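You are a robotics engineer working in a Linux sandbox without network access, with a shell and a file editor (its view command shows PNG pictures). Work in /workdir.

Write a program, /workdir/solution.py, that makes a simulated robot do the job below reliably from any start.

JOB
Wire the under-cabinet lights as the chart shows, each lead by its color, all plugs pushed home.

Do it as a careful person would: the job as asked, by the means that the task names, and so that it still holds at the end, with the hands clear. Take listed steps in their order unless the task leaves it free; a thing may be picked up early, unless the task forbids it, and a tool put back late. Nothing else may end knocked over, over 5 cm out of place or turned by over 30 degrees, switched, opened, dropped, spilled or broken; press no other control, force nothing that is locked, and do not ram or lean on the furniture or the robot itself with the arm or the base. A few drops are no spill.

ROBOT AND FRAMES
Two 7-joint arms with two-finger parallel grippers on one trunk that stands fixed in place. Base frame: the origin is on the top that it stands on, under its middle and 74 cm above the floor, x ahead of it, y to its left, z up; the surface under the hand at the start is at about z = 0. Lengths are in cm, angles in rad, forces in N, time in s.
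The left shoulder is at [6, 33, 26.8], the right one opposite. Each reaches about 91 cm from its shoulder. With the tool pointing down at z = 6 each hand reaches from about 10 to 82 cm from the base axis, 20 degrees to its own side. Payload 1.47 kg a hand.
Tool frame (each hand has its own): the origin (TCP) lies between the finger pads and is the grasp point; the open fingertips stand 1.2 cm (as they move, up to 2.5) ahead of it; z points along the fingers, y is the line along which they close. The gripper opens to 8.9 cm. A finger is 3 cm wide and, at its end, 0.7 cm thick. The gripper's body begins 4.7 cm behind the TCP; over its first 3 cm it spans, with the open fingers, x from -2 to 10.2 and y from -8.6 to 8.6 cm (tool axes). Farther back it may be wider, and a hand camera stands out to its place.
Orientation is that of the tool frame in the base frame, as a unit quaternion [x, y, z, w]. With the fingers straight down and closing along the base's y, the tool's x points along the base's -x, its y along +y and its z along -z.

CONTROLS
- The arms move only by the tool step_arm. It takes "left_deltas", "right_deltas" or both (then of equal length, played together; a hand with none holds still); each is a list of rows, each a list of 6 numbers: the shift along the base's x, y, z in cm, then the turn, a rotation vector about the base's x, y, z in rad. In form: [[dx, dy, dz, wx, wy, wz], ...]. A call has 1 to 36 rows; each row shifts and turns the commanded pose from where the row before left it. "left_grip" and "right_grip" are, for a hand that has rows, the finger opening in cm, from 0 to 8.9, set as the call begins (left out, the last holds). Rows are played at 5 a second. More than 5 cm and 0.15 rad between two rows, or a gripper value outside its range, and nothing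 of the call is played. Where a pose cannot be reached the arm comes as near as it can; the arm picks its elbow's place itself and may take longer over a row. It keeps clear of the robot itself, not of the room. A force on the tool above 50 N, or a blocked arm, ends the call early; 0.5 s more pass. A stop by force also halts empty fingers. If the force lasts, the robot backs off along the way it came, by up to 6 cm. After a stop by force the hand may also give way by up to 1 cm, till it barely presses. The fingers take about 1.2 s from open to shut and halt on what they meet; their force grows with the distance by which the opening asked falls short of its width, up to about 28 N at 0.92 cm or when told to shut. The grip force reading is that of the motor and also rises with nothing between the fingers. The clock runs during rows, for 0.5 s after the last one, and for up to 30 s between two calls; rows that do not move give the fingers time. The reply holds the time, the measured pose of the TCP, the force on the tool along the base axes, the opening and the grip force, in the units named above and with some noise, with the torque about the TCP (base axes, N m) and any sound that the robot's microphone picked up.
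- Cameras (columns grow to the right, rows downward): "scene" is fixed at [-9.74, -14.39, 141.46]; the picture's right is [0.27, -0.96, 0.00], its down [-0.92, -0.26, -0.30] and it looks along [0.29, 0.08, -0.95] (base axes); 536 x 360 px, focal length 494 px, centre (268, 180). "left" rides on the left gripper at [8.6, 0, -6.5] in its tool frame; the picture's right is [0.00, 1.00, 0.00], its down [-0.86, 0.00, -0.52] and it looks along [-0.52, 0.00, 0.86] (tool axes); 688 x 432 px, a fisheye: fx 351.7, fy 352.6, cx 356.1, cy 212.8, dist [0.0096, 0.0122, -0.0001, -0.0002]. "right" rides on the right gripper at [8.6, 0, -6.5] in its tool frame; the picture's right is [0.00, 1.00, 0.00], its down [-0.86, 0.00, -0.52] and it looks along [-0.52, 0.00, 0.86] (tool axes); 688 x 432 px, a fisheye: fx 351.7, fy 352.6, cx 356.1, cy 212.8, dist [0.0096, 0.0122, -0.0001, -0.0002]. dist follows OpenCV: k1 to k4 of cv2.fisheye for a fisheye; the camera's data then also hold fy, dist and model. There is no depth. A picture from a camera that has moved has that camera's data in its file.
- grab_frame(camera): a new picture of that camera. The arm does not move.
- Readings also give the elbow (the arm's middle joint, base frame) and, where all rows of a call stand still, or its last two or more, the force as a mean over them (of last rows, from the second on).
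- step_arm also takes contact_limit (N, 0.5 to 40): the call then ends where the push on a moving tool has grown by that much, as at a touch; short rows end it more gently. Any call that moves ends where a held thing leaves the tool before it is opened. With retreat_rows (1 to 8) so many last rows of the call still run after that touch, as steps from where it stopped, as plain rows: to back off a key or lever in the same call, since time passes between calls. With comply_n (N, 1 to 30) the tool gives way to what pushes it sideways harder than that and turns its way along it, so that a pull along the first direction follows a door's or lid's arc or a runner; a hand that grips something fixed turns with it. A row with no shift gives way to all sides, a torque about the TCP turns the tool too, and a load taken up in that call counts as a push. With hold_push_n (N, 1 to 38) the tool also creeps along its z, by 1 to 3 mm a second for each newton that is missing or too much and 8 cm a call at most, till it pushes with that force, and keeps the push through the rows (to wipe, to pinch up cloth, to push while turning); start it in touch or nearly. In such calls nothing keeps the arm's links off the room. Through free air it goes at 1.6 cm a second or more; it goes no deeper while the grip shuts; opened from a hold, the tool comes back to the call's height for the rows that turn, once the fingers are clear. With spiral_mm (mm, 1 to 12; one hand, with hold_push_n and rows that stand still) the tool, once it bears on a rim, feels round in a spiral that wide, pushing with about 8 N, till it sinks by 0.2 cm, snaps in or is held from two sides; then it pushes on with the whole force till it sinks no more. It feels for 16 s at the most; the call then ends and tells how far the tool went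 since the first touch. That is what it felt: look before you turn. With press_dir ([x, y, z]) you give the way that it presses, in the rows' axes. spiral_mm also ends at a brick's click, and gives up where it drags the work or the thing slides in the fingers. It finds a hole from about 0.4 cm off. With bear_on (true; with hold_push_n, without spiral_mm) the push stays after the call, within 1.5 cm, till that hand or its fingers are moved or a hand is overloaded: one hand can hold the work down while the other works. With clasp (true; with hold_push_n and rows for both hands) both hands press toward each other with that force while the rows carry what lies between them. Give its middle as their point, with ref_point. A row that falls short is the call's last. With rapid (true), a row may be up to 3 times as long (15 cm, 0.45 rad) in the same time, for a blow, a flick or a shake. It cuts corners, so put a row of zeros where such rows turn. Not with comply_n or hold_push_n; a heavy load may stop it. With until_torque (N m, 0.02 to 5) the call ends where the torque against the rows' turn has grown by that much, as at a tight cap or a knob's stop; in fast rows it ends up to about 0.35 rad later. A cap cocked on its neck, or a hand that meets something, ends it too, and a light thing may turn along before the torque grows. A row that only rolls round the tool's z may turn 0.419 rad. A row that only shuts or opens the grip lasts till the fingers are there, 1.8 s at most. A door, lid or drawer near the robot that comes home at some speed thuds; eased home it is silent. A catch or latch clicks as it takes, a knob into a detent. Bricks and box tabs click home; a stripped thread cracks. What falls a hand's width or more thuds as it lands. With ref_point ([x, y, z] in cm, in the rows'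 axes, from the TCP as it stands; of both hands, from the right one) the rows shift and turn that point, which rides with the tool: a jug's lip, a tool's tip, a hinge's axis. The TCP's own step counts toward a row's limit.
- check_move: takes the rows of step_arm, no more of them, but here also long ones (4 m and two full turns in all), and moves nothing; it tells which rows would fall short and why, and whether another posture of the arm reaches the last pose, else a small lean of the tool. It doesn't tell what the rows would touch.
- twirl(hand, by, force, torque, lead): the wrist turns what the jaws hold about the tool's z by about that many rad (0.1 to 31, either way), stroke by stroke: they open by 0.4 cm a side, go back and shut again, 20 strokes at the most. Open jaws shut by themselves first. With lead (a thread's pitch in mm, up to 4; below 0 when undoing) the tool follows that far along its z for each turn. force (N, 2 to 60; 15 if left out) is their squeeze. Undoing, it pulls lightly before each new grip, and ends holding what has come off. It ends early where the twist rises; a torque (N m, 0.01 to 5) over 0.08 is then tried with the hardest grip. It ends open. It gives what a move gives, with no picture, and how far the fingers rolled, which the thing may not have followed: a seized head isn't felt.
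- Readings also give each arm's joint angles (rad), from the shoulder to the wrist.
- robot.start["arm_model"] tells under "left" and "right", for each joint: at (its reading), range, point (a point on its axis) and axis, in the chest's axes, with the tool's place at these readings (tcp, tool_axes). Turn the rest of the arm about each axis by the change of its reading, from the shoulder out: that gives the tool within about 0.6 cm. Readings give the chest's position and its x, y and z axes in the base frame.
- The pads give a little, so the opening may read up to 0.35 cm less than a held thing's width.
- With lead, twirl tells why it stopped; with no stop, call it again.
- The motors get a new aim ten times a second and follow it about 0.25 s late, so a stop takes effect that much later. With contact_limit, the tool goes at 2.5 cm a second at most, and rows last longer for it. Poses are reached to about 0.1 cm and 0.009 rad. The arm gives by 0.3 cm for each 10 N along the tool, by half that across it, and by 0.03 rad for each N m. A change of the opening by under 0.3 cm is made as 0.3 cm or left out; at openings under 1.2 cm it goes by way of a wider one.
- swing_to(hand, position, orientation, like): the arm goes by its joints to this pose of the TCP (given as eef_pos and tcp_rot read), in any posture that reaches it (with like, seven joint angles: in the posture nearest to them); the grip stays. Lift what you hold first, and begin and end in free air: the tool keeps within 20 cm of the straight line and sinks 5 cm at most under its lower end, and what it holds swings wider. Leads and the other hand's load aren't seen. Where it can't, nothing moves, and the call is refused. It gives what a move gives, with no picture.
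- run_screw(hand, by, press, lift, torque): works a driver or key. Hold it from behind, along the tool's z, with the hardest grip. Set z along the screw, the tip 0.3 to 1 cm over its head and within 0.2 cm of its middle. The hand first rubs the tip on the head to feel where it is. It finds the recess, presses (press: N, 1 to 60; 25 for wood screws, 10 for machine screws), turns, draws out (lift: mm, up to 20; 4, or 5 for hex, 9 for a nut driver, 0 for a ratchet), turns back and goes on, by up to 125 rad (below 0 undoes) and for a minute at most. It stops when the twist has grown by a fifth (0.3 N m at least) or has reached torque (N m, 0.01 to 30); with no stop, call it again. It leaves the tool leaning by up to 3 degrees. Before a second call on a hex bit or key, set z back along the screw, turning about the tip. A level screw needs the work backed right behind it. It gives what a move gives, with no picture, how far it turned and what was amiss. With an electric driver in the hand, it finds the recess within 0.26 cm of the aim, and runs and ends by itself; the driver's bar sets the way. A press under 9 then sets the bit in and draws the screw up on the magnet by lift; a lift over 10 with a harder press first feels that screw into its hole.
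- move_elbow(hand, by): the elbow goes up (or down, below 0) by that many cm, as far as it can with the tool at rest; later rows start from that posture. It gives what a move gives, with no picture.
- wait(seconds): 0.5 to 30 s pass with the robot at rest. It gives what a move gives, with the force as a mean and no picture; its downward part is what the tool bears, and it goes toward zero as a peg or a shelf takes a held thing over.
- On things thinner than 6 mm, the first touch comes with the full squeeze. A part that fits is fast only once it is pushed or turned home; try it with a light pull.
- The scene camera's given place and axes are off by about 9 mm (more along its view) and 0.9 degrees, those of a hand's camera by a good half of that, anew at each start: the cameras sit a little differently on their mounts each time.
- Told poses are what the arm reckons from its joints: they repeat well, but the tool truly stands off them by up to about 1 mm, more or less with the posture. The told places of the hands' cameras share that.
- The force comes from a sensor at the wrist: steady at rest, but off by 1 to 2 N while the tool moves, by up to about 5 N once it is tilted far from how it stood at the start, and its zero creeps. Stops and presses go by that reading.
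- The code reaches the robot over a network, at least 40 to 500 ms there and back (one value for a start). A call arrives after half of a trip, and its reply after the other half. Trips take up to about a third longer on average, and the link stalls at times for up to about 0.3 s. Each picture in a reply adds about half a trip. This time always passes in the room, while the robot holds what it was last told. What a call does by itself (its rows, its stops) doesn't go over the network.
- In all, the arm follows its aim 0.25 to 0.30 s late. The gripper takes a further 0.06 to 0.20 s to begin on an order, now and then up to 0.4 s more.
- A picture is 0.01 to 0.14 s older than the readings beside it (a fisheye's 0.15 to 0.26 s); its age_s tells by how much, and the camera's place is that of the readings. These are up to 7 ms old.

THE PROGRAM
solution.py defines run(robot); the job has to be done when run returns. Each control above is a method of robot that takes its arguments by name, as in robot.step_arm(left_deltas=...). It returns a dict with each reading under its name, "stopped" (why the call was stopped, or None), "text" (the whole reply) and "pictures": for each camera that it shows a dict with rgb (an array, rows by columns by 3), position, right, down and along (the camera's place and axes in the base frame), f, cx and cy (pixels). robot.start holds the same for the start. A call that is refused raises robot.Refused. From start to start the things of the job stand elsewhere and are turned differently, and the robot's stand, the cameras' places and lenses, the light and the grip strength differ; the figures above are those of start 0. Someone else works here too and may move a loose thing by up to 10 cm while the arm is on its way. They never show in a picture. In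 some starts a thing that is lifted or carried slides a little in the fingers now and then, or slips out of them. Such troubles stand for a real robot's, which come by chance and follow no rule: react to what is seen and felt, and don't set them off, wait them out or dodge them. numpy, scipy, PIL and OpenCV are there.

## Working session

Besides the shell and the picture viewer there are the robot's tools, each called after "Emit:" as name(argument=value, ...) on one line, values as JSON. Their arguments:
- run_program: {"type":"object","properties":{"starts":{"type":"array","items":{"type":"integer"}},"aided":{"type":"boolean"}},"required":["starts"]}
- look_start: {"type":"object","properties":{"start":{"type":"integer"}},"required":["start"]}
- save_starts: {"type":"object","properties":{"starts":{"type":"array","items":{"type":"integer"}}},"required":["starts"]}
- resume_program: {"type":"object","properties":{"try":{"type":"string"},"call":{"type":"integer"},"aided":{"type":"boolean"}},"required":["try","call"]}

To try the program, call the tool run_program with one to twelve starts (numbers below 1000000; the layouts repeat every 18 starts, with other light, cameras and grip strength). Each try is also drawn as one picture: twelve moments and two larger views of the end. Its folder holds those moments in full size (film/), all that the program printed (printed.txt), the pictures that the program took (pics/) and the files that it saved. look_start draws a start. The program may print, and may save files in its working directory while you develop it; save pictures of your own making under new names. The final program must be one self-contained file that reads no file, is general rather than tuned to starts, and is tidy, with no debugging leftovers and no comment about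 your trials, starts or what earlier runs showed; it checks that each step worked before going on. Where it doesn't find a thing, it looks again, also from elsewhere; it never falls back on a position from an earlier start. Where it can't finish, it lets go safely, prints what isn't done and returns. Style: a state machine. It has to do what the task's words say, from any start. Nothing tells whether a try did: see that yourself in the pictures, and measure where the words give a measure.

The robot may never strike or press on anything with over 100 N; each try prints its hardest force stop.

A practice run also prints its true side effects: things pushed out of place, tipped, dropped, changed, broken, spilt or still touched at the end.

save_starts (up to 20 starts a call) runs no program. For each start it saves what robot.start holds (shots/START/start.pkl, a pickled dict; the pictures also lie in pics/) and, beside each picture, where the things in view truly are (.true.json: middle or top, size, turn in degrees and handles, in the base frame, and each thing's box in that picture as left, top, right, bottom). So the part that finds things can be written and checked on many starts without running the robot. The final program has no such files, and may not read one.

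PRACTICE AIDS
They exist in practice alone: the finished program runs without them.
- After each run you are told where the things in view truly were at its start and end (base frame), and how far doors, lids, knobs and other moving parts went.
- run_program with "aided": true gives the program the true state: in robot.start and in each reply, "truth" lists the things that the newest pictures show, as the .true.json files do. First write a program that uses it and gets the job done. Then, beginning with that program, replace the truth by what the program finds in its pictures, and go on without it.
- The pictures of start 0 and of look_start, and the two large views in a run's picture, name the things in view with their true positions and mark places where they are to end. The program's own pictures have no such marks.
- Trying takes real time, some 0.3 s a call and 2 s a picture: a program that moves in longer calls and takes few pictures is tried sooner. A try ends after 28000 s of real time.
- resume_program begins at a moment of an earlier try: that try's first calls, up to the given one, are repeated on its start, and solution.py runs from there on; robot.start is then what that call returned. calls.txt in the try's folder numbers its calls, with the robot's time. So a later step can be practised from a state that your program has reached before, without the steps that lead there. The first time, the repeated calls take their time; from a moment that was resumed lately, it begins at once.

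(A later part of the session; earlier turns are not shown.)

```bash
cd /workdir && sed -n 420,860p dev/main.py
```

```text
        colours = cv2.GaussianBlur(log_colours(rgb), (0, 0), 1.0)
        warmth = colours[..., 0] - colours[..., 2]
        away = np.where(seen, np.linalg.norm(grid - view.eye, axis=-1), np.inf)
        plate = np.where(away < nearest, warmth < np.percentile(warmth[seen], 70) - 0.18, plate)
        nearest = np.minimum(away, nearest)
    plate = cv2.morphologyEx(plate.astype(np.uint8), cv2.MORPH_CLOSE, disc(2))
    count, labels = cv2.connectedComponents(cv2.morphologyEx(plate, cv2.MORPH_OPEN, disc(10)))
    for label in np.argsort(-np.bincount(labels.ravel(), minlength=count)[1:])[:3] + 1:
        centre, size, degrees = cv2.minAreaRect(grid[labels == label][:, :2].astype(np.float32))
        heading = wrap(2 * np.radians(degrees + (90 if size[0] > size[1] else 0))) / 2
        if 50 < max(size) < 110 and 8 < min(size) < 36 and abs(heading) < 0.7:
            return Board(centre - min(size) / 2 * unit(heading), heading, max(size))
    return None


def peak_offset(patch):
    """Where a sharp peak lies in the 3 x 3 patch round it (row, column), or None."""
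    slope = np.array([patch[2, 1] - patch[0, 1], patch[1, 2] - patch[1, 0]]) / 2
    mixed = (patch[2, 2] + patch[0, 0] - patch[0, 2] - patch[2, 0]) / 4
    curve = np.array([[patch[2, 1] + patch[0, 1] - 2 * patch[1, 1], mixed],
                      [mixed, patch[1, 2] + patch[1, 0] - 2 * patch[1, 1]]])
    return -np.linalg.solve(curve, slope) if np.linalg.eigvalsh(curve)[1] < -0.004 else None


def track_corners(views, anchor):
    """The pixels of corners of the first view in all views (corner, view, 2), NaN where not found."""
    step, half, search = 0.07, 11, 34
    grid = level_grid(anchor[:2], (16, 24), step, anchor[2])
    greys, usable = [], []
    for view in views:
        rgb, seen = view.sample(grid)
        greys.append(cv2.GaussianBlur(rgb.mean(-1).astype(np.float32), (0, 0), 1.0))
        usable.append(cv2.erode(seen.astype(np.uint8), np.ones((2 * half + 3,) * 2, np.uint8)))
    edge = half + search
    inner = np.pad(usable[0][edge:-edge, edge:-edge], edge)
    corners = cv2.goodFeaturesToTrack(greys[0], 250, 0.002, 14, mask=inner, blockSize=13)
    corners = [] if corners is None else corners[:, 0].astype(int)
    tracks = np.full((len(corners), len(views), 2), np.nan)
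    for track, (column, row) in zip(tracks, corners):
        template = greys[0][row - half:row + half + 1, column - half:column + half + 1]
        for index, view in enumerate(views):
            window = greys[index][row - edge:row + edge + 1, column - edge:column + edge + 1]
            match = cv2.matchTemplate(window, template, cv2.TM_CCOEFF_NORMED)
            a, b = np.unravel_index(match.argmax(), match.shape)
            found = (row + a - search, column + b - search)
            if match[a, b] > 0.88 and 0 < min(a, b) and max(a, b) < 2 * search and usable[index][found]:
                offset = peak_offset(match[a - 1:a + 2, b - 1:b + 2].astype(float))
                if offset is not None and np.abs(offset).max() < 1:
                    track[index] = view.project(grid[found] + step * np.r_[offset, 0.0])
    return tracks[np.isfinite(tracks[..., 0]).sum(1) >= 4]


def intersect(eyes, directions, weights):
    """The points nearest to bundles of rays, and the vector by which each ray misses its point."""
    across = np.eye(3) - directions[..., :, None] * directions[..., None, :]
    weighted = across * weights[..., None, None]
    points = np.linalg.solve(weighted.sum(-3) + 1e-9 * np.eye(3), (weighted @ eyes[..., None]).sum(-3))[..., 0]
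    return points, (across @ (points[..., None, :] - eyes)[..., None])[..., 0]


def fingertip_corners(views):
    """The outer front corners of the fingertips: where they are in the first view's scene, and their pixels."""
    view = copy(views[0])
    view.rgb = np.minimum(np.sort([other.rgb for other in views], axis=0)[-2], 110)    # only the fingers stay dark
    span = np.arange(-0.45, 0.45, 0.01)

    def on_front(y, z):
        local = np.stack(np.broadcast_arrays(FINGER_HALF_WIDTH, y, z), -1)
        return view.tool.pos + local @ view.tool.rot.as_matrix().T

    def edge(y, z):
        slope = np.gradient(cv2.GaussianBlur(view.sample(on_front(y, z))[0].mean(-1), (0, 0), 2).mean(0))
        return np.average(span, weights=np.clip(slope - slope.max() / 2, 1e-9, None))

    corners, pixels = [], []
    for side in (1, -1):
        y, z = side * (view.gap / 2 + OPEN_TIP_CORNER[0]), OPEN_TIP_CORNER[1]
        found_y = y + side * edge(y + side * span, z - np.linspace(0.5, 1.2, 20)[:, None])
        found_z = z + edge(found_y - side * np.linspace(0.12, 0.42, 12)[:, None], z + span)
        corners.append(on_front(y, z))
        pixels.append(view.project(on_front(found_y, found_z)))
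    return np.array(corners), np.array(pixels)


def calibrate(views, anchor):
    """The camera's true mount, or None.

    With the true mount the rays to each corner in the scene meet, and the wide open fingertips show where they are.
    """
    tracks = track_corners(views, anchor)
    if len(tracks) < 20:
        return None
    seen = np.isfinite(tracks[..., 0])
    rays = [view.rays(np.nan_to_num(tracks[:, index])) for index, view in enumerate(views)]
    weights, tips = seen.astype(float), None

    def pixel_errors(mount):
        for view in views:
            view.set_mount(mount)
        eyes = np.array([view.eye for view in views])
        points, misses = intersect(eyes, np.stack([r @ view.axes.T for r, view in zip(rays, views)], 1), weights)
        return misses / np.linalg.norm(points[:, None] - eyes, axis=-1, keepdims=True) * views[0].focal[0]

    def residuals(mount):
        scene = pixel_errors(mount) * np.sqrt(weights)[..., None]
        fingers = [] if tips is None else 4 * (views[0].project(tips[0]) - tips[1]).ravel()
        return np.r_[scene.ravel(), fingers, mount[:3], mount[3:] / 0.02]

    mount = np.zeros(6)
    for scale in (8, 4, 2, 1, 0.8, 0.7, 0.6, 0.6):
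        mount = least_squares(residuals, mount, x_scale=[1, 1, 1, 0.03, 0.03, 0.03], max_nfev=6).x
        errors = np.linalg.norm(pixel_errors(mount), axis=-1)
        weights = seen * (1e-6 + 1 / (1 + (errors / scale) ** 2) ** 2)
        if scale <= 1:
            tips = fingertip_corners(views)
    return mount if np.median(errors[seen]) < 0.9 and np.linalg.norm(mount[:3]) < 2.5 else None


def hole_likeness(view, grid):
    """How clearly a view shows a dark disc in a lighter rim at each point of an upright grid, and where it sees."""
    step = distance(grid[0, 0], grid[0, 1])
    rgb, seen = view.sample(grid)
    light = cv2.GaussianBlur(np.log(rgb.mean(-1).astype(np.float32) + 12), (0, 0), 0.045 / step)

    def shifted(radius, angle):
        matrix = np.c_[np.eye(2), -radius / step * unit(angle)]
        return cv2.warpAffine(light, matrix, light.shape[::-1], borderMode=cv2.BORDER_REPLICATE)

    rims = [shifted(RIM_RADIUS, angle) - shifted(RIM_RADIUS / 2, angle) for angle in np.arange(16) * np.pi / 8]
    return np.sort(rims, 0)[:6].mean(0), cv2.erode(seen.astype(np.uint8), disc(0.45 / step))


def peaks_of(score, size, least):
    return (score == cv2.dilate(score, np.ones((size, size), np.uint8))) & (score > least)


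def find_front(views, board):
    """The board as its clearest holes show it, and their height. None where too few of them lie on a line."""
    eyes, sightings = [], []
    for view in views:
        grid = board.point(0.0, *np.meshgrid(board.left(view.eye) + np.arange(-20, 20, 0.03), np.arange(1, 5.6, 0.03)))
        directions = grid[peaks_of(np.multiply(*hole_likeness(view, grid)), 31, 0.2)] - view.eye
        if len(directions):
            eyes.append(view.eye)
            sightings.append(directions / np.linalg.norm(directions, axis=1, keepdims=True))
    candidates = []
    for a, b in combinations(range(len(eyes)), 2):
        pairs = np.array(list(product(sightings[a], sightings[b])))
        points, misses = intersect(np.array([eyes[a], eyes[b]]), pairs, np.ones(pairs.shape[:2]))
        for point in points[(np.linalg.norm(misses[:, 0], axis=1) < 0.1) & (np.abs(board.depth(points)) < 4)]:
            offsets = [np.linalg.norm(np.cross(rays, point - eye), axis=1) for eye, rays in zip(eyes, sightings)]
            nearest = np.array([rays[offset.argmin()] for rays, offset in zip(sightings, offsets)])
            agree = np.array([offset.min() < 0.2 for offset in offsets], float)
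            candidates.append((agree.sum(), intersect(np.array(eyes), nearest, agree)[0]))
    holes = []
    for _, point in sorted(candidates, key=lambda candidate: -candidate[0]):
        if len(holes) < 14 and all(distance(point, hole) > 1.0 for hole in holes):
            holes.append(point)
    holes = np.array(holes)
    lines = [holes[np.linalg.norm(np.cross(holes - a, b - a), axis=1) / distance(a, b) < 0.25]
             for a, b in combinations(holes, 2)]
    line = max(lines, key=len, default=[])
    if len(line) < 6:
        return None
    middle = line.mean(0)
    axis = np.linalg.svd((line - middle)[:, :2])[2][0]
    front = middle[:2] + ((board.middle - middle[:2]) @ axis) * axis
    return Board(front, wrap(2 * angle_of(axis) + np.pi) / 2, board.length), middle[2]


def find_holes(views, board, height, wanted):
    """The holes on which the views agree, from left to right. None unless just the wanted number stands out."""
    half = board.length / 2 + 2
    grid = board.point(0.0, *np.meshgrid(np.arange(half, -half, -0.03), height + np.arange(-0.75, 0.75, 0.03)))
    total, weights = 0.0, 1e-3
    for view in views:
        likeness, seen = hole_likeness(view, grid)
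        weight = seen * (20 / np.linalg.norm(grid - view.eye, axis=-1)) ** 6
        total, weights = total + weight * likeness, weights + weight
    score = (total / weights)[18:-18]
    rows, columns = np.nonzero(peaks_of(score, 61, 0.0))
    clarity = np.r_[score[rows, columns], np.zeros(wanted + 1)]
    order = np.argsort(-clarity)
    if clarity[order[wanted - 1]] < max(2.5 * clarity[order[wanted]], 0.05):
        return None
    return [board.point(0.0, board.left(grid[0, column]), height) for column in np.sort(columns[order[:wanted]])]


def read_chart(view, board):
    """The colours of the lead ends that the chart draws into its row of devices, from left to right, or None.

    Just under the devices, which it draws in the board's order, a level line cuts every lead twice.
    """
    step = 0.07
    left, z = np.meshgrid(np.arange(32, -32, -step), np.arange(0, 28, 2 * step))
    rgb, seen = view.sample(board.point(25.0, left, z))
    colours = cv2.GaussianBlur(log_colours(rgb), (0, 0), 1.0)
    ground = cv2.morphologyEx(colours, cv2.MORPH_CLOSE, np.ones((1, int(2.2 / step) | 1), np.uint8))
    off_paper = ground - np.median(ground[seen & (np.abs(left) < 12)], axis=0)
    on_paper = (np.ptp(off_paper, axis=-1) < 0.25) & (np.abs(off_paper.mean(-1)) < 0.6)
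    absorbed = ground - colours
    inked = seen & on_paper & (absorbed.max(-1) > 0.5)
    names, inks = list(INKS), np.array([np.array(ink) / np.linalg.norm(ink) for ink in INKS.values()])
    votes = Counter()
    for row, strokes in zip(absorbed, inked):
        runs = np.flatnonzero(np.diff(np.r_[0, strokes, 0])).reshape(-1, 2)
        ends = tuple(names[(inks @ row[a:b].mean(0)).argmax()] for a, b in runs if (b - a) * step > 0.2)
        if set(Counter(ends).values()) == {2}:
            votes[ends] += 1
    complete = [ends for ends in votes if len(ends) == 2 * len(INKS) and votes[ends] >= 8]
    return max(complete, key=votes.get, default=None)


# ---------------------------------------------------------------- finding and gripping plugs

class BenchMap:
    """A view laid out on a level plane, sorted into bench, metal and the colours of the leads.

    Solids are convex things, given by their corners, that hide the bench and are in the fingers' way.
    """

    def __init__(self, view, centre, half, step, z, solids):
        self.eye, self.step, self.z, self.solids = view.eye, step, z, solids
        grid = level_grid(centre, half, step, z)
        self.origin, self.shape = grid[0, 0, :2], grid.shape[:2]
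        rgb, seen = view.sample(grid)
        self.seen = np.pad((seen & ~self.draw(self.on_plane(solid) for solid in solids))[1:-1, 1:-1], 1)
        contrast = self.against_bench(log_colours(rgb))
        chroma, light = contrast[..., [0, 2]] - contrast[..., [1]], contrast.mean(-1)
        leads = np.array(list(LEAD_CHROMA.values()), np.float32)
        lengths = np.linalg.norm(leads, axis=1)
        likeness = chroma @ (leads / lengths[:, None]).T
        self.masks = {}
        for index, colour in enumerate(LEAD_CHROMA):
            least = (0.48 if colour == 'blue' else 0.35) * lengths[index]    # grey looks bluish on wood
            self.masks[colour] = self.seen & (likeness.argmax(-1) == index) & (likeness[..., index] > least)
        coloured = np.any(list(self.masks.values()), axis=0)
        grey = self.seen & ~coloured & (chroma[..., 1] - chroma[..., 0] > 0.2)
        dark = self.seen & ~coloured & (light < -0.62)
        sheen = grey & (light < -0.2) & self.thick(grey | dark, 0.4)     # a black plug's top is as light as a pin
        self.masks['black'] = dark | sheen
        self.leads = coloured | self.masks['black']
        self.metal = grey & ~self.leads
        self.bench = self.seen & ~self.leads & ~self.metal

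    def against_bench(self, colours):
        """Log colours less that of the bare bench around them."""
        contrast = colours - (np.median(colours[self.seen], axis=0) if self.seen.any() else 0)
        bare = self.seen & (np.ptp(contrast, axis=-1) < 0.22) & (np.abs(contrast.mean(-1)) < 0.6)
        layers = np.dstack([contrast * bare[..., None], bare]).astype(np.float32)
        coarse = cv2.resize(layers, None, fx=self.step / 0.5, fy=self.step / 0.5, interpolation=cv2.INTER_AREA)
        smooth = cv2.resize(cv2.GaussianBlur(coarse, (0, 0), 3.0), bare.shape[::-1])
        return contrast - smooth[..., :3] / (smooth[..., 3:] + 1e-3)

    def pixel(self, points):
        return ((points[..., :2] - self.origin) / self.step)[..., ::-1]

    def on_plane(self, points):
        """Where points above or below the plane appear on it."""
        return self.eye[:2] + (points - self.eye)[:, :2] * (self.eye[2] - self.z) / (self.eye[2] - points[:, 2:])

    def draw(self, shapes):
        image = np.zeros(self.shape, np.uint8)
        for shape in shapes:
            fill_hull(image, self.pixel(shape))
        return image > 0

    def lookup(self, image, points):
        pixels = self.pixel(points).reshape(1, -1, 2).astype(np.float32)
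        return cv2.remap(image, pixels, None, cv2.INTER_LINEAR).reshape(points.shape[:-1])

    def grown(self, mask, by):
        return cv2.dilate(mask.astype(np.uint8), disc(by / self.step)) > 0

    def thick(self, mask, radius):
        """The parts of a mask that a disc of this radius fits into."""
        return self.grown(~self.grown(~mask, radius), radius)

    def silhouette(self, centre, heading, back, front, half_width, half_height=0.0):
        box = prism(rectangle(centre, heading, back, front, half_width), self.z - half_height, self.z + half_height)
        return self.on_plane(box)

    def template(self, centre, heading, reach):
        """The weights with which own colour, bench and metal speak for a plug that lies so."""
        span = np.arange(-reach, reach + 1) * self.step
        points = centre + np.dstack(np.meshgrid(span, span, indexing='ij'))

        def outside(*box):
            sides = ConvexHull(self.silhouette(centre, heading, *box)).equations
            return np.max([points @ side[:2] + side[2] for side in sides], axis=0)

        def within(beyond, margin=0.0):
            return np.clip(0.5 + (margin - beyond) / self.step, 0, 1)

        to_body = outside(-BODY_HALF, BODY_HALF, PLUG_RADIUS - 0.02, PLUG_RADIUS - 0.1)
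        to_tail = outside(SLEEVE_END - 1.0, 0.0, 0.24)
        body = within(to_body)
        tail = within(to_tail) * (1 - body)
        pin = within(outside(0.0, PIN_TIP, 0.26)) * (1 - body)
        rim = within(to_body, 0.5) * (1 - body) * (1 - within(to_tail, 0.2)) * (1 - pin)
        body, tail, pin, rim = (part / part.sum() for part in (body, tail, pin, rim))
        return np.dstack([body + 0.25 * tail - 0.2 * pin - 0.8 * rim, -body - 0.25 * tail - 0.1 * pin,
                          0.2 * pin]).astype(np.float32)

    def fit(self, colour, near, radius, headings):
        """The plug of this colour that best explains the map round near."""
        reach, play = int(3.4 / self.step), int(radius / self.step)
        layers = np.dstack([self.masks[colour], self.bench, self.metal]).astype(np.float32)
        patch = cv2.getRectSubPix(layers, (2 * (reach + play) + 1,) * 2, tuple(self.pixel(near)))
        fits = []
        for heading in headings:
            match = cv2.matchTemplate(patch, self.template(near, heading, reach), cv2.TM_CCORR)
            shift = (np.array(np.unravel_index(match.argmax(), match.shape)) - play) * self.step
            fits.append(Plug(colour, near + shift, heading, float(match.max()), self))
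        return max(fits, key=lambda plug: plug.score)

    def find_plugs(self, colour):
        """The plugs of this colour, the clearest first."""
        fill = cv2.GaussianBlur(self.masks[colour].astype(np.float32), (0, 0), 0.45 / self.step)
        peaks = np.argwhere((fill > 0.5) & (fill == cv2.dilate(fill, np.ones((int(1.5 / self.step),) * 2))))
        spots = []
        for spot in self.origin + self.step * peaks[np.argsort(-fill[tuple(peaks.T)])]:
            if len(spots) < 6 and all(distance(spot, other) > 1.0 for other in spots):
                spots.append(spot)
        rough = [self.fit(colour, spot, 1.3, np.arange(24) * np.pi / 12) for spot in spots]
        plugs = [self.fit(colour, plug.centre, 0.4, plug.heading + np.linspace(-0.18, 0.18, 13)) for plug in rough]
        return distinct(plug for plug in plugs if plug.score > PLUG_SCORE)

    def trace_cord(self, plug):
        """Points along the cord behind a plug: (point, heading towards the plug, distance from its middle)."""
        own = self.masks[plug.colour]
        evidence = cv2.GaussianBlur((own + 0.4 * (self.leads & ~own)).astype(np.float32), (0, 0), 0.12 / self.step)
        point, heading, cord = plug.centre + SLEEVE_END * unit(plug.heading), plug.heading, []
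        turns = np.linspace(-0.4, 0.4, 17)
        for along in np.arange(SLEEVE_END - 0.5, -12, -0.5):
            ahead = point - unit(heading + turns).T[:, None] * np.linspace(0.3, 1.4, 6)[:, None]
            support = self.lookup(evidence, ahead).mean(1) - 0.3 * turns ** 2
            if support.max() < 0.25:
                break
            heading += turns[support.argmax()]
            point = point - 0.5 * unit(heading)
            cord.append((point, heading, along))
        return cord

    def obstacles(self, plug, cord):
        """What is in the fingers' way, apart from this plug and its cord: all of it, and the tall part of it."""
        own = self.draw([self.silhouette(plug.centre, plug.heading, -BODY_HALF - 0.25, BODY_HALF + 0.25, 0.82, 0.6),
                         rectangle(plug.centre, plug.heading, SLEEVE_END - 0.3, PIN_TIP + 0.4, 0.6),
                         *(rectangle(point, heading, -0.6, 0.6, 0.5) for point, heading, _ in cord)])
        thick = self.thick(self.leads & ~own, 0.4)
        top = self.draw([rectangle(plug.centre, plug.heading, -BODY_HALF, BODY_HALF, 0.3)])
        foreign = self.leads & ~self.masks[plug.colour]
        other_cords = self.thick(foreign, 0.12)
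        across = foreign & self.grown(other_cords & top, 1.7)
        tall = thick | across | (self.metal & self.grown(thick, 1.1) & ~own) | self.draw(self.solids)
        return tall | (self.leads & ~own) | other_cords, tall

    def grips(self, plug):
        """All ways to take a plug or its cord, with the area of other things under the fingers in their cost."""
        cord = self.trace_cord(plug)
        everything, tall = self.obstacles(plug, cord)
        clutter = {GRIP_Z: everything + 0.1 * ~self.seen, HIGH_GRIP_Z: tall + 0.1 * ~self.seen + 0.02 * everything}
        grips = [Grip(kind, plug.centre + along * unit(plug.heading), plug.heading, along, opening, z, cost)
                 for kind, along, opening, z, cost in PLUG_GRIPS]
        grips += [Grip('cord', point, heading, along, 1.4, GRIP_Z - 0.05, 1.6 - 0.04 * along)
                  for point, heading, along in cord[1:]]
        for grip in grips:
            reach = FINGER_HALF_WIDTH + 0.1
            under = self.draw([rectangle(grip.point, grip.heading, -reach, reach, grip.opening / 2 + FINGER_THICKNESS)])
            grip.cost += CLUTTER_COST * clutter[max(grip.z, GRIP_Z)][under].sum() * self.step ** 2
        return grips

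    def room(self, plug):
        """The distance to the nearest other thing from every point of the map."""
        everything, _ = self.obstacles(plug, self.trace_cord(plug))
        return self.step * cv2.distanceTransform((self.seen & ~everything).astype(np.uint8), cv2.DIST_L2, 5)


def distinct(plugs):
    """The clearest of the sightings of each plug, the clearest plug first."""
    kept = []
    for plug in sorted(plugs, key=lambda sighting: -sighting.score):
        if all(distance(plug.centre, other.centre) > 1.1 for other in kept):
            kept.append(plug)
    return kept


def held_outline(on_edge):
    """The outline that a held plug shows its camera: points (along, aside, up), normals, weights and sides.

    The side is 1 where the plug's colour lies inside the outline, -1 where it lies outside, and 0 at the bare pin.
    """
    def top(aside):
        return 0.8 - aside if on_edge else 0.52

    ahead, behind, outward = (1, 0, 0), (-1, 0, 0), (0, 1, 0)
    half = [((1.26, aside, -top(aside)), ahead, 1, 1) for aside in (0.34, 0.42)]
    half += [((-1.43, aside, top(aside)), behind, 1, 1) for aside in (0.40, 0.46)]
    half += [((1.05, PLUG_RADIUS, up), outward, 1, 1) for up in (-0.2, 0.1)]
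    half += [((along, 0.24, 0), outward, 0.5, 0) for along in (1.6, 1.85)]
    half += [((BODY_HALF, 0.06, 0.24), behind, 2, -1), ((2.26, 0.05, -0.13), ahead, 1, 0)]
    points, normals, weights, sides = (np.array(column * 2, float) for column in zip(*half))
    points[len(half):, 1] *= -1
    normals[len(half):, 1] *= -1
    return points, normals, weights / weights.sum(), sides


def colour_share(view, colour, point):
    """How much each pixel looks like a lead of this colour (0 to 1), against the bench that shows beyond point."""
    column, row = view.project(point).astype(int)
    colours = cv2.GaussianBlur(log_colours(view.rgb), (0, 0), 0.7)
    contrast = colours - np.median(colours[row - 110:row - 10, column - 100:column + 100], axis=(0, 1))
    if colour == 'black':
        return np.clip(-contrast.mean(-1) / 0.9 - 0.1, 0, 1)
    lead = np.array(LEAD_CHROMA[colour], np.float32)
    share = (contrast[..., [0, 2]] - contrast[..., [1]]) @ lead / (lead @ lead)
    return np.clip(2 * share - (0.8 if colour == 'blue' else 0.1), 0, 1)


def find_hold(view, colour, expected):
    """How a plug sits in the fingers, by the edges along its outline. None if no plug of this colour shows there."""
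    image = cv2.GaussianBlur(np.sqrt(view.rgb.astype(np.float32)), (0, 0), 0.7)
    share = colour_share(view, colour, view.tool.pos + view.tool.rot.apply(expected.centre))
    points, normals, weights, sides = held_outline(view.gap > 1.45)

    def step_across(layer, holds, width):
        along, aside, up = np.concatenate([points - width * normals, points + width * normals]).T
        x, y, z, dip = holds.T[..., None]
        local = np.dstack([x + along * np.cos(dip) + up * np.sin(dip), y + aside,
                           z + along * np.sin(dip) - up * np.cos(dip)])
        pixels = view.project(view.tool.pos + local @ view.tool.rot.as_matrix().T).astype(np.float32)
        return np.subtract(*np.split(cv2.remap(layer, pixels, None, cv2.INTER_LINEAR), 2, axis=1))

    sight = (expected.centre - view.tool.rot.inv().apply(view.eye - view.tool.pos))[[0, 2]]
    x, z = sight / np.linalg.norm(sight)
    ways = np.array([[z, 0, -x, 0], [0, 1, 0, 0], [x, 0, z, 0], [0, 0, 0, 1]])    # across the sight line and along it
    best = likely = np.r_[expected.centre, expected.dip]
    for spans, steps in (((1.2, 0.06, 1.2, 0.525), (0.05, 0.12, 0.3, 0.075)),
                         ((0.06, 0.09, 0.4, 0.1), (0.02, 0.03, 0.08, 0.02)),
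                         ((0.03, 0.02, 0.2, 0.05), (0.01, 0.02, 0.04, 0.01))):
        shifts = product(*(np.arange(-span, span + step / 2, step) for span, step in zip(spans, steps)))
```

```bash
cd /workdir && sed -n 860,1320p dev/main.py
```

```text
        shifts = product(*(np.arange(-span, span + step / 2, step) for span, step in zip(spans, steps)))
        holds = best + np.array(list(shifts)) @ ways
        sharpness = np.linalg.norm(step_across(image, holds, 0.05), axis=-1) ** 0.7 @ weights
        agreement = step_across(share, holds, 0.14) @ (weights * sides)
        index = np.argmax(sharpness + 2.5 * agreement - 0.4 * np.abs(holds - likely)[:, 2:].sum(1))
        best = holds[index]
    return Hold(best[:3] * [1, 0, 1], best[3]) if agreement[index] > HOLD_SCORE else None


# ---------------------------------------------------------------- the job

class Wiring:
    """The state machine. Each state does one step, checks it, and returns the next state."""

    def __init__(self, robot):
        self.rig = Rig(robot)
        self.board = None
        self.colours = None         # what the chart asks for, socket by socket
        self.sockets = []
        self.rounds = 0
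        self.misses = 0             # surveys in a row that showed no loose plug
        self.failures = []          # where grips went wrong
        self.doubtful = []          # sockets whose plugs are to be pressed again
        self.hand = self.plug = self.socket = self.grip = self.hold = None
        self.holding = False
        self.pushes = 0
        self.trouble = None

    def run(self):
        state = self.get_ready
        while state is not None:
            try:
                state = state()
            except self.rig.robot.Refused as refusal:
                self.trouble = f'a move was refused ({refusal})'
                state = None if state == self.finish else self.finish
        self.report()

    def give_up(self, trouble):
        self.trouble = trouble
        return self.finish

    def report(self):
        missing = [f'{socket.colour} in socket {number}' for number, socket in enumerate(self.sockets, 1)
                   if not socket.snapped]
        if self.sockets and not missing:
            print(f'All {len(self.sockets)} plugs are home.')
        else:
            print(f'Not done: {", ".join(missing) or "no lead is plugged in"}; {self.trouble}.')

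    # -------- helpers

    @staticmethod
    def parked(hand):
        return Pose(np.array([30.0, 56.0 * SIDE[hand], 26.0]), 0.0)

    def reach(self, hand, pose):
        """Go to a pose in free air, or as near as the arm gets, with the other hand out of the way."""
        goals = {hand: pose}
        other = OTHER_HAND[hand]
        if not self.rig.is_at(other, self.parked(other), 2.0):
            goals[other] = self.parked(other)
        self.rig.move(goals)

    def look_from(self, hand, pose):
        self.reach(hand, pose)
        return self.rig.look(hand)

    def look_with_both(self, target, spread, away, heading, tilt):
        aside = spread * np.r_[unit(heading + np.pi / 2), 0.0]
        goals = {hand: camera_on(target + side * aside, away, heading, tilt) for hand, side in SIDE.items()}
        if not self.rig.move(goals, tolerance=1.0):
            for hand, goal in goals.items():
                if not self.rig.is_at(hand, goal, 1.0):
                    self.rig.swing(hand, goal)
        return [self.rig.look(hand) for hand in SIDE]

    def look_forward(self, hand, target, away, tilt):
        """A picture of target from the robot's side, as square to the board as the wrist allows."""
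        for turn in np.arange(np.pi, 2.0, -0.1):
            pose = camera_on(target, away, self.board.heading - SIDE[hand] * turn, tilt)
            if 0 < -SIDE[hand] * pose.twist(hand) < WRIST_RANGE:
                break
        return self.look_from(hand, pose)

    def overview(self, variant):
        """Both hands' pictures of the bench before the board; the variants look from different places."""
        back, spread, away = ((14, 17, 33), (20, 25, 36), (10, 12, 30), (24, 15, 42))[variant % 4]
        return self.look_with_both(self.board.point(-back, 0.0, 0.0), spread, away, self.board.heading, 0.34)

    def bench_map(self, view, centre, half, step, z=PLUG_RADIUS, without=None):
        solids = [prism(self.board.outline(), 0.0, self.sockets[0].pos[2] + 1.6)]
        solids += [prism(socket.plug_outline(), socket.pos[2] - 0.8, socket.pos[2] + 0.7)
                   for socket in self.sockets if socket.filled and socket is not without]
        return BenchMap(view, centre, half, step, z, solids)

    def open_sockets(self, colour):
        return [socket for socket in self.sockets if socket.colour == colour and not socket.filled]

    def hover(self, hand, point, heading, height):
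        """The pose that shows point ahead of the fingers, raised where it would crowd the shoulder."""
        for height in height + np.arange(12):
            spot = point + (0.32 * height - CAMERA_MOUNT[0]) * unit(heading)
            pose = Pose(np.r_[spot, height + CAMERA_MOUNT[2]], heading)
            if distance(pose.pos + WRIST_LENGTH * UP, np.r_[SHOULDER[hand], SHOULDER_Z]) > REACH[0]:
                break
        return pose

    def crowding(self, grip):
        """The area by which the knuckles would reach over the board, or over a seated plug and its stiff cord."""
        knuckles = rectangle(grip.point, grip.heading, -FINGER_HALF_WIDTH, FINGER_HALF_WIDTH,
                             grip.opening / 2 + KNUCKLE_THICKNESS).astype(np.float32)
        raised = [self.board.outline()] + [socket.plug_outline(2.7) for socket in self.sockets if socket.filled]
        return sum(cv2.intersectConvexConvex(knuckles, outline.astype(np.float32))[0] for outline in raised)

    def best_grip(self, plug, socket, hands):
        """The cheapest (hand, grip) for a plug, or None. Only a hand that reaches the socket has firm grips."""
        options = []
        for grip, hand in product(plug.map.grips(plug), hands):
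            cost = grip.cost + 3.0 * self.crowding(grip)
            cost += 0.5 * sum(distance(grip.point, spot) < 1.0 for spot in self.failures)
            cost += 0.003 * sum(abs(distance(p, SHOULDER[hand]) - 38) for p in (grip.point, socket.pos[:2]))
            kind = 'body' if grip.kind == 'firm' else grip.kind
            if can_reach(hand, grip.point, grip.heading):
                if can_reach(hand, socket.plug_centre(), socket.heading):
                    options.append((hand, replace(grip, cost=cost)))
                else:
                    options.append((hand, replace(grip, kind=kind, cost=cost + 1.0)))
            elif can_reach(hand, grip.point, grip.heading + np.pi):
                options.append((hand, replace(grip, kind=kind, flip=np.pi, cost=cost + 1.2)))
        return min(options, key=lambda option: option[1].cost, default=None)

    def covering(self, plug, socket, loose):
        """The cost of the other loose plugs that this plug and its cord would come to lie over once it is home."""
        path = [socket.plug_centre(), socket.plug_centre() - 7 * unit(socket.heading),
                plug.centre - 14 * unit(plug.heading)]
        return sum(max(weight * np.clip((4.5 - distance_to_segment(other.centre, a, b)) / 2.5, 0, 1)
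                       for weight, a, b in zip((1.5, 0.6), path, path[1:]))
                   for other in loose if other is not plug)

    def free_place(self, start, least_travel):
        """The pose in which to leave the held lead: plug in the open, facing the board. None if there is none."""
        grip, bench = self.grip, self.plug.map
        room = bench.room(self.plug)
        anchors = [socket.pos[:2] for socket in self.sockets if socket.colour == self.plug.colour and socket.filled]
        ideal = self.socket.pos[:2] - 10 * unit(self.board.heading)
        takers = [hand for hand in SIDE if can_reach(hand, self.socket.plug_centre(), self.socket.heading)]
        places = []
        for travel, course in product(np.arange(least_travel, 15, 1.5), np.arange(24) * np.pi / 12):
            point = start + travel * unit(course)
            headings, snag = self.board.heading + np.array([0.0, 0.8, -0.8, 1.6, -1.6]), 0.0
            if grip.kind == 'cord':     # the plug trails behind the fingers, which pass low over the bench
                headings = [course + np.pi] if abs(wrap(course + np.pi - grip.heading)) < 1.3 else []
                snag = max(1.2 - bench.lookup(room, np.linspace(start, point + 1.5 * unit(course), 30)).min(), 0.0)
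            for heading in headings:
                centre = point - grip.along * unit(heading)
                if (can_reach(self.hand, point, heading + grip.flip) and self.board.depth(centre) < -5.5
                        and all(distance(centre, anchor) < CORD_REACH for anchor in anchors)):
                    clear = bench.lookup(room, centre + np.linspace(PIN_TIP, -6.7, 10)[:, None] * unit(heading))
                    merit = (min(clear[:6].min(), 3.0) + min(clear.min(), 0.7) - 0.04 * distance(centre, ideal)
                             - 0.03 * travel - snag - 0.4 * abs(wrap(heading - self.board.heading))
                             - 0.5 * sum(distance(point, spot) < 2.0 for spot in self.failures)
                             + 2.0 * any(can_reach(hand, centre - 2 * unit(heading), heading) for hand in takers))
                    places.append((merit, Pose(np.r_[point, grip.z], heading + grip.flip)))
        return max(places, key=lambda place: place[0], default=(0, None))[1]

    def holds_plug(self):
        return 1.0 < self.rig.gap(self.hand) < 1.8

    def close_on(self, pose):
        """Lower the open fingers to this pose and shut them; whether they hold what they were meant to."""
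        self.rig.set_grip(self.hand, self.grip.opening)
        if self.rig.settle(self.hand, pose.at_height(pose.pos[2] + 3.8)) and self.rig.feel(self.hand, pose, 0.4):
            self.rig.set_grip(self.hand, 0.0)
            self.holding = 0.15 < self.rig.gap(self.hand) < 1.0 if self.grip.kind == 'cord' else self.holds_plug()
        return self.holding

    def held_colour(self, view):
        centre = view.tool.pos + view.tool.rot.apply(self.hold.centre)
        bench = self.bench_map(view, centre[:2], (7, 7), 0.1, centre[2])
        body = bench.draw([rectangle(centre[:2], view.tool.heading, -1.0, 1.0, 0.4)])
        return max(bench.masks, key=lambda colour: bench.masks[colour][body].sum())

    def before_socket(self, gap):
        """The pose that holds the tip of the pin so far before the socket."""
        tip = self.socket.pos + np.r_[-gap * unit(self.socket.heading), AIM_HIGH]
        return self.hold.pose(tip, self.socket.heading)

    def draw_back(self):
        """Draw the held plug straight away from its socket; whether it came clear."""
        self.rig.move({self.hand: self.rig.pose(self.hand).advanced(-2.5)}, PULL_FORCE, 0.25)
        return self.board.depth(self.rig.pose(self.hand).pos) < self.board.depth(self.before_socket(0.3).pos)

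    def let_go(self):
        """Open the fingers and draw them out gently, giving way to a cord that hangs on them."""
        self.rig.set_grip(self.hand, max(self.rig.gap(self.hand) + 1.2, self.grip.opening))
        self.holding = False
        pose = self.rig.pose(self.hand)
        self.rig.feel(self.hand, pose.at_height(pose.pos[2] + 2.5))
        self.rig.set_grip(self.hand, 4.5)
        for _ in range(4):
            if self.rig.feel(self.hand, self.rig.pose(self.hand).at_height(CARRY_Z + 3)):
                break
            pose, tug = self.rig.pose(self.hand), self.rig.force(self.hand)
            self.rig.feel(self.hand, replace(pose, pos=pose.pos + np.r_[1.5 * unit(angle_of(tug)), 0.0]))

    def looks_home(self, view, socket):
        """Whether a plug of the right colour shows at the socket, with its body ending where it does when home."""
        bench = self.bench_map(view, socket.plug_centre(), (8, 8), 0.05, socket.pos[2] + 0.5, without=socket)
        along, aside = np.meshgrid([0.0, -0.3, -0.6, -0.9, -BODY_HALF - 0.35], np.arange(-0.9, 0.91, 0.05))
        points = socket.plug_centre() + np.dstack([along, aside]) @ [unit(socket.heading + a) for a in (0, np.pi / 2)]
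        *body, sleeve = 0.05 * bench.lookup(bench.masks[socket.colour].astype(np.float32), points).sum(0)
        return min(body) > PLUG_RADIUS and 0.2 < sleeve < 0.75 * max(body)

    # -------- states: getting to know the work

    def get_ready(self):
        for hand in SIDE:
            self.rig.set_grip(hand, WIDE_OPEN)
        arrived = [self.rig.swing(hand, self.parked(hand)) for hand in SIDE]
        for hand, there in zip(SIDE, arrived):
            if not there and not self.rig.swing(hand, self.parked(hand)):
                return self.give_up(f'the {hand} arm is blocked')
        return self.locate_board

    def locate_board(self):
        for x, spread, away in ((31, 22, 46), (38, 18, 44), (25, 26, 48)):
            self.board = find_board(self.look_with_both(np.array([x, 0.0, 0.0]), spread, away, 0.0, 0.2))
            if self.board is not None:
                return self.calibrate_cameras
        return self.give_up('the board is not to be seen')

    def calibrate_cameras(self):
        for (hand, side), left in product(SIDE.items(), (18, 8, 26)):
            if self.rig.mounts.get(hand) is None:
                anchor = self.board.point(0.0, side * left, 3.0)
                views = [self.look_from(hand, camera_on(anchor, away, self.board.heading - side * turn, tilt,
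                                                        side * roll))
                         for away, turn, tilt, roll in CALIBRATION_VIEWS]
                self.rig.mounts[hand] = calibrate(views, anchor)
        if any(mount is None for mount in self.rig.mounts.values()):
            return self.give_up('the cameras could not be calibrated')
        return self.study_chart

    def study_chart(self):
        hand = 'left' if self.board.middle[1] < 0 else 'right'
        for left, z, away in ((0, 14, 38), (0, 17, 32), (-5, 12, 42), (5, 18, 42)):
            view = self.look_forward(hand, self.board.point(25.0, SIDE[hand] * left, z), away, 1.1)
            self.colours = read_chart(view, self.board)
            if self.colours is not None:
                return self.locate_sockets
        return self.give_up('the chart could not be read')

    def locate_sockets(self):
        views = []
        for away, tilt, offset in ((18, 1.0, 0.0), (15, 0.95, 0.04), (21, 1.1, -0.04)):
            for (hand, side), share in product(SIDE.items(), (0.03, 0.16, 0.29, 0.42)):
                target = self.board.point(0.0, side * (share + offset) * self.board.length, 3.5)
                views.append(self.look_forward(hand, target, away, tilt))
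            front = find_front(views, self.board)
            holes = front and find_holes(views, *front, len(self.colours))
            if holes:
                self.board = front[0]
                self.sockets = [Socket(hole, self.board.heading, colour) for hole, colour in zip(holes, self.colours)]
                return self.survey
        return self.give_up('the sockets that the chart shows were not found')

    # -------- states: one plug

    def survey(self):
        """Choose the loose plug that is easiest to take and whose cord will cover the fewest others."""
        if self.rig.popped or all(socket.filled for socket in self.sockets):
            return self.inspect
        self.rounds += 1
        if self.rounds > MAX_ROUNDS or self.misses > 5:
            return self.give_up('the plugs that are left could not be found or taken')
        near = 9.0
        far = self.board.middle[0] + 4
        maps = [self.bench_map(view, ((near + far) / 2, view.eye[1]), ((far - near) / 2, 42), 0.1)
                for view in self.overview(self.misses)]
        pairs = []
        for colour in dict.fromkeys(socket.colour for socket in self.sockets if not socket.filled):
            sockets = self.open_sockets(colour)
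            plugs = distinct(plug for bench in maps for plug in bench.find_plugs(colour)
                             if abs(self.board.left(plug.centre)) < self.board.length / 2 + 17)[:len(sockets)]
            if len(plugs) < len(sockets):
                sockets = [min(sockets, key=lambda s: distance(s.pos[:2], plug.centre)) for plug in plugs]
            pairs += zip(sorted(plugs, key=lambda plug: -self.board.left(plug.centre)), sockets)
        plans = []
        for plug, socket in pairs:
            option = self.best_grip(plug, socket, SIDE)
            if option is not None:
                cost = (option[1].cost + self.covering(plug, socket, [p for p, _ in pairs])
                        + 0.01 * distance(plug.centre, socket.pos[:2]))
                plans.append((cost, plug, socket, *option))
        if not plans:
            self.misses += 1
            return self.survey
        _, self.plug, self.socket, self.hand, self.grip = min(plans, key=lambda plan: plan[0])
        return self.approach

    def approach(self):
        """Look at the plug from close by, following it if it has moved, and settle the grip."""
        plug = self.plug
        for _ in range(3):
            point = (plug.centre + self.grip.point) / 2
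            height = 16 + distance(plug.centre, self.grip.point)
            view = self.look_from(self.hand, self.hover(self.hand, point, self.grip.pose().heading, height))
            sightings = self.bench_map(view, point, (12, 12), 0.06).find_plugs(plug.colour)
            seen = min(sightings, key=lambda sighting: distance(sighting.centre, plug.centre), default=None)
            option = seen and distance(seen.centre, plug.centre) < 3 and self.best_grip(seen, self.socket, [self.hand])
            if not option:
                break
            self.grip = option[1]
            if distance(seen.centre, plug.centre) < 1.2 and abs(wrap(seen.heading - plug.heading)) < 0.5:
                self.misses = 0
                return self.grasp
            plug = seen
        self.misses += 1
        self.failures.append(self.grip.point)
        return self.survey

    def grasp(self):
        if not self.close_on(self.grip.pose()):
            self.failures.append(self.grip.point)
            self.let_go()
            return self.survey
        self.hold, self.pushes = self.grip.hold(), 0
        return self.carry if self.grip.kind == 'firm' else self.pull_clear

    def carry(self):
        """Bring the plug before its socket and see how it sits in the fingers."""
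        if all(self.rig.haul(self.hand, pose.at_height(CARRY_Z)) and self.holds_plug()
               for pose in (self.rig.pose(self.hand), self.before_socket(3.0))):
            view = self.rig.look(self.hand)
            self.hold = find_hold(view, self.plug.colour, self.grip.hold())
            if self.hold and self.hold.fit_for_pushing() and self.held_colour(view) == self.socket.colour:
                return self.push_home
        self.failures.append(self.grip.point)
        return self.put_down

    def push_home(self):
        """Push until the plug snaps in; if it does not, draw it back and look at it again."""
        self.pushes += 1
        if not (self.rig.feel(self.hand, self.before_socket(2.5))
                and self.rig.settle(self.hand, self.before_socket(0.45)) and self.holds_plug()):
            return self.put_down
        push = self.rig.feel_for_hole if self.pushes == 3 else self.rig.push
        push(self.hand, self.socket.heading)
        self.socket.snapped = self.rig.heard('snap')
        if not self.socket.snapped and self.draw_back() and self.holds_plug():
            return self.carry if self.pushes < 3 else self.put_down
        self.socket.filled, self.socket.jolts, self.socket.presses = True, self.rig.jolts, 0
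        self.let_go()
        return self.survey if self.socket.snapped else self.press

    def pull_clear(self):
        """Draw the lead out from under whatever lies on it and leave its plug in the open."""
        pose = self.rig.pose(self.hand)
        if self.grip.kind == 'cord':
            place = self.free_place(pose.pos[:2], 5.0)
            if place is not None and self.rig.haul(self.hand, pose.at_height(GRIP_Z + 0.8)):
                self.rig.haul(self.hand, place.at_height(GRIP_Z + 0.8))
            self.let_go()
            return self.survey
        away = np.sign(self.grip.along) * 3.0 * unit(self.grip.heading)
        if self.board.depth(pose.pos[:2] + away) < -3.0:
            self.rig.haul(self.hand, replace(pose, pos=pose.pos + np.r_[away, 0.3]))
        return self.put_down

    def put_down(self):
        """Lay the plug in a free place, to be taken afresh."""
        if self.rig.gap(self.hand) > 0.15:
            pose = self.rig.pose(self.hand)
            if self.board.depth(pose.pos) > -5.5:
                back = (self.board.depth(pose.pos) + 5.5) * np.r_[unit(self.board.heading), 0.0]
                self.rig.feel(self.hand, replace(pose, pos=pose.pos - back))
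            pose = self.rig.pose(self.hand)
            place = self.free_place(pose.pos[:2], 0.0)
            if place is not None and self.rig.feel(self.hand, pose.at_height(CARRY_Z - 1.5)):
                self.rig.haul(self.hand, place.at_height(CARRY_Z - 1.5))
            self.rig.feel(self.hand, self.rig.pose(self.hand).at_height(self.grip.z + 0.1), 0.4)
        self.let_go()
        return self.survey

    # -------- states: the end

    def inspect(self):
        """Find the plugs that do not look home and, once all are in, those that a jolt may have loosened."""
        self.rounds += 1
        if self.rounds > 2 * MAX_ROUNDS:
            return self.give_up('the plugs keep coming out')
        if self.rig.popped:
            self.rig.popped = False
            for socket in self.sockets:
                socket.presses = 0
        views = self.overview(2)
        complete = all(socket.filled for socket in self.sockets)
        for socket in self.sockets:
            if socket.filled and socket.presses < 2:
                view = min(views, key=lambda view: distance(view.eye, socket.pos))
                loosened = complete and (socket.jolts < self.rig.jolts or not socket.snapped)
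                if loosened or not self.looks_home(view, socket):
                    self.doubtful.append(socket)
        if self.doubtful:
            return self.next_doubtful
        if not complete:
            return self.survey
        return self.finish if all(socket.snapped for socket in self.sockets) else self.give_up('it does not snap in')

    def next_doubtful(self):
        if not self.doubtful:
            return self.inspect
        self.socket = self.doubtful.pop(0)
        self.hand = min(SIDE, key=lambda hand: distance(SHOULDER[hand], self.socket.pos[:2]))
        return self.press

    def press(self):
        """Take a plug where it stands in its socket and push it home; a socket that holds none is open again."""
        socket = self.socket
        socket.presses += 1
        self.grip = Grip('firm', socket.plug_centre() - 1.3 * unit(socket.heading), socket.heading, -1.3, OPENING,
                         socket.pos[2] + FINGERTIP - 0.4, 0.0)
        self.reach(self.hand, self.grip.pose().at_height(CARRY_Z + 3))
        if self.close_on(self.grip.pose()):
            self.rig.push(self.hand, socket.heading)
            socket.snapped |= self.rig.heard('snap')
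            socket.jolts = self.rig.jolts
        elif self.rig.gap(self.hand) < 1.0:
            socket.filled = socket.snapped = False
        self.let_go()
        return self.next_doubtful

    def finish(self):
        if self.holding:
            self.rig.feel(self.hand, self.rig.pose(self.hand).at_height(self.grip.z + 0.1), 0.4)
            self.let_go()
        self.rig.move({hand: self.parked(hand) for hand in SIDE})
        return None


def run(robot):
    Wiring(robot).run()
```

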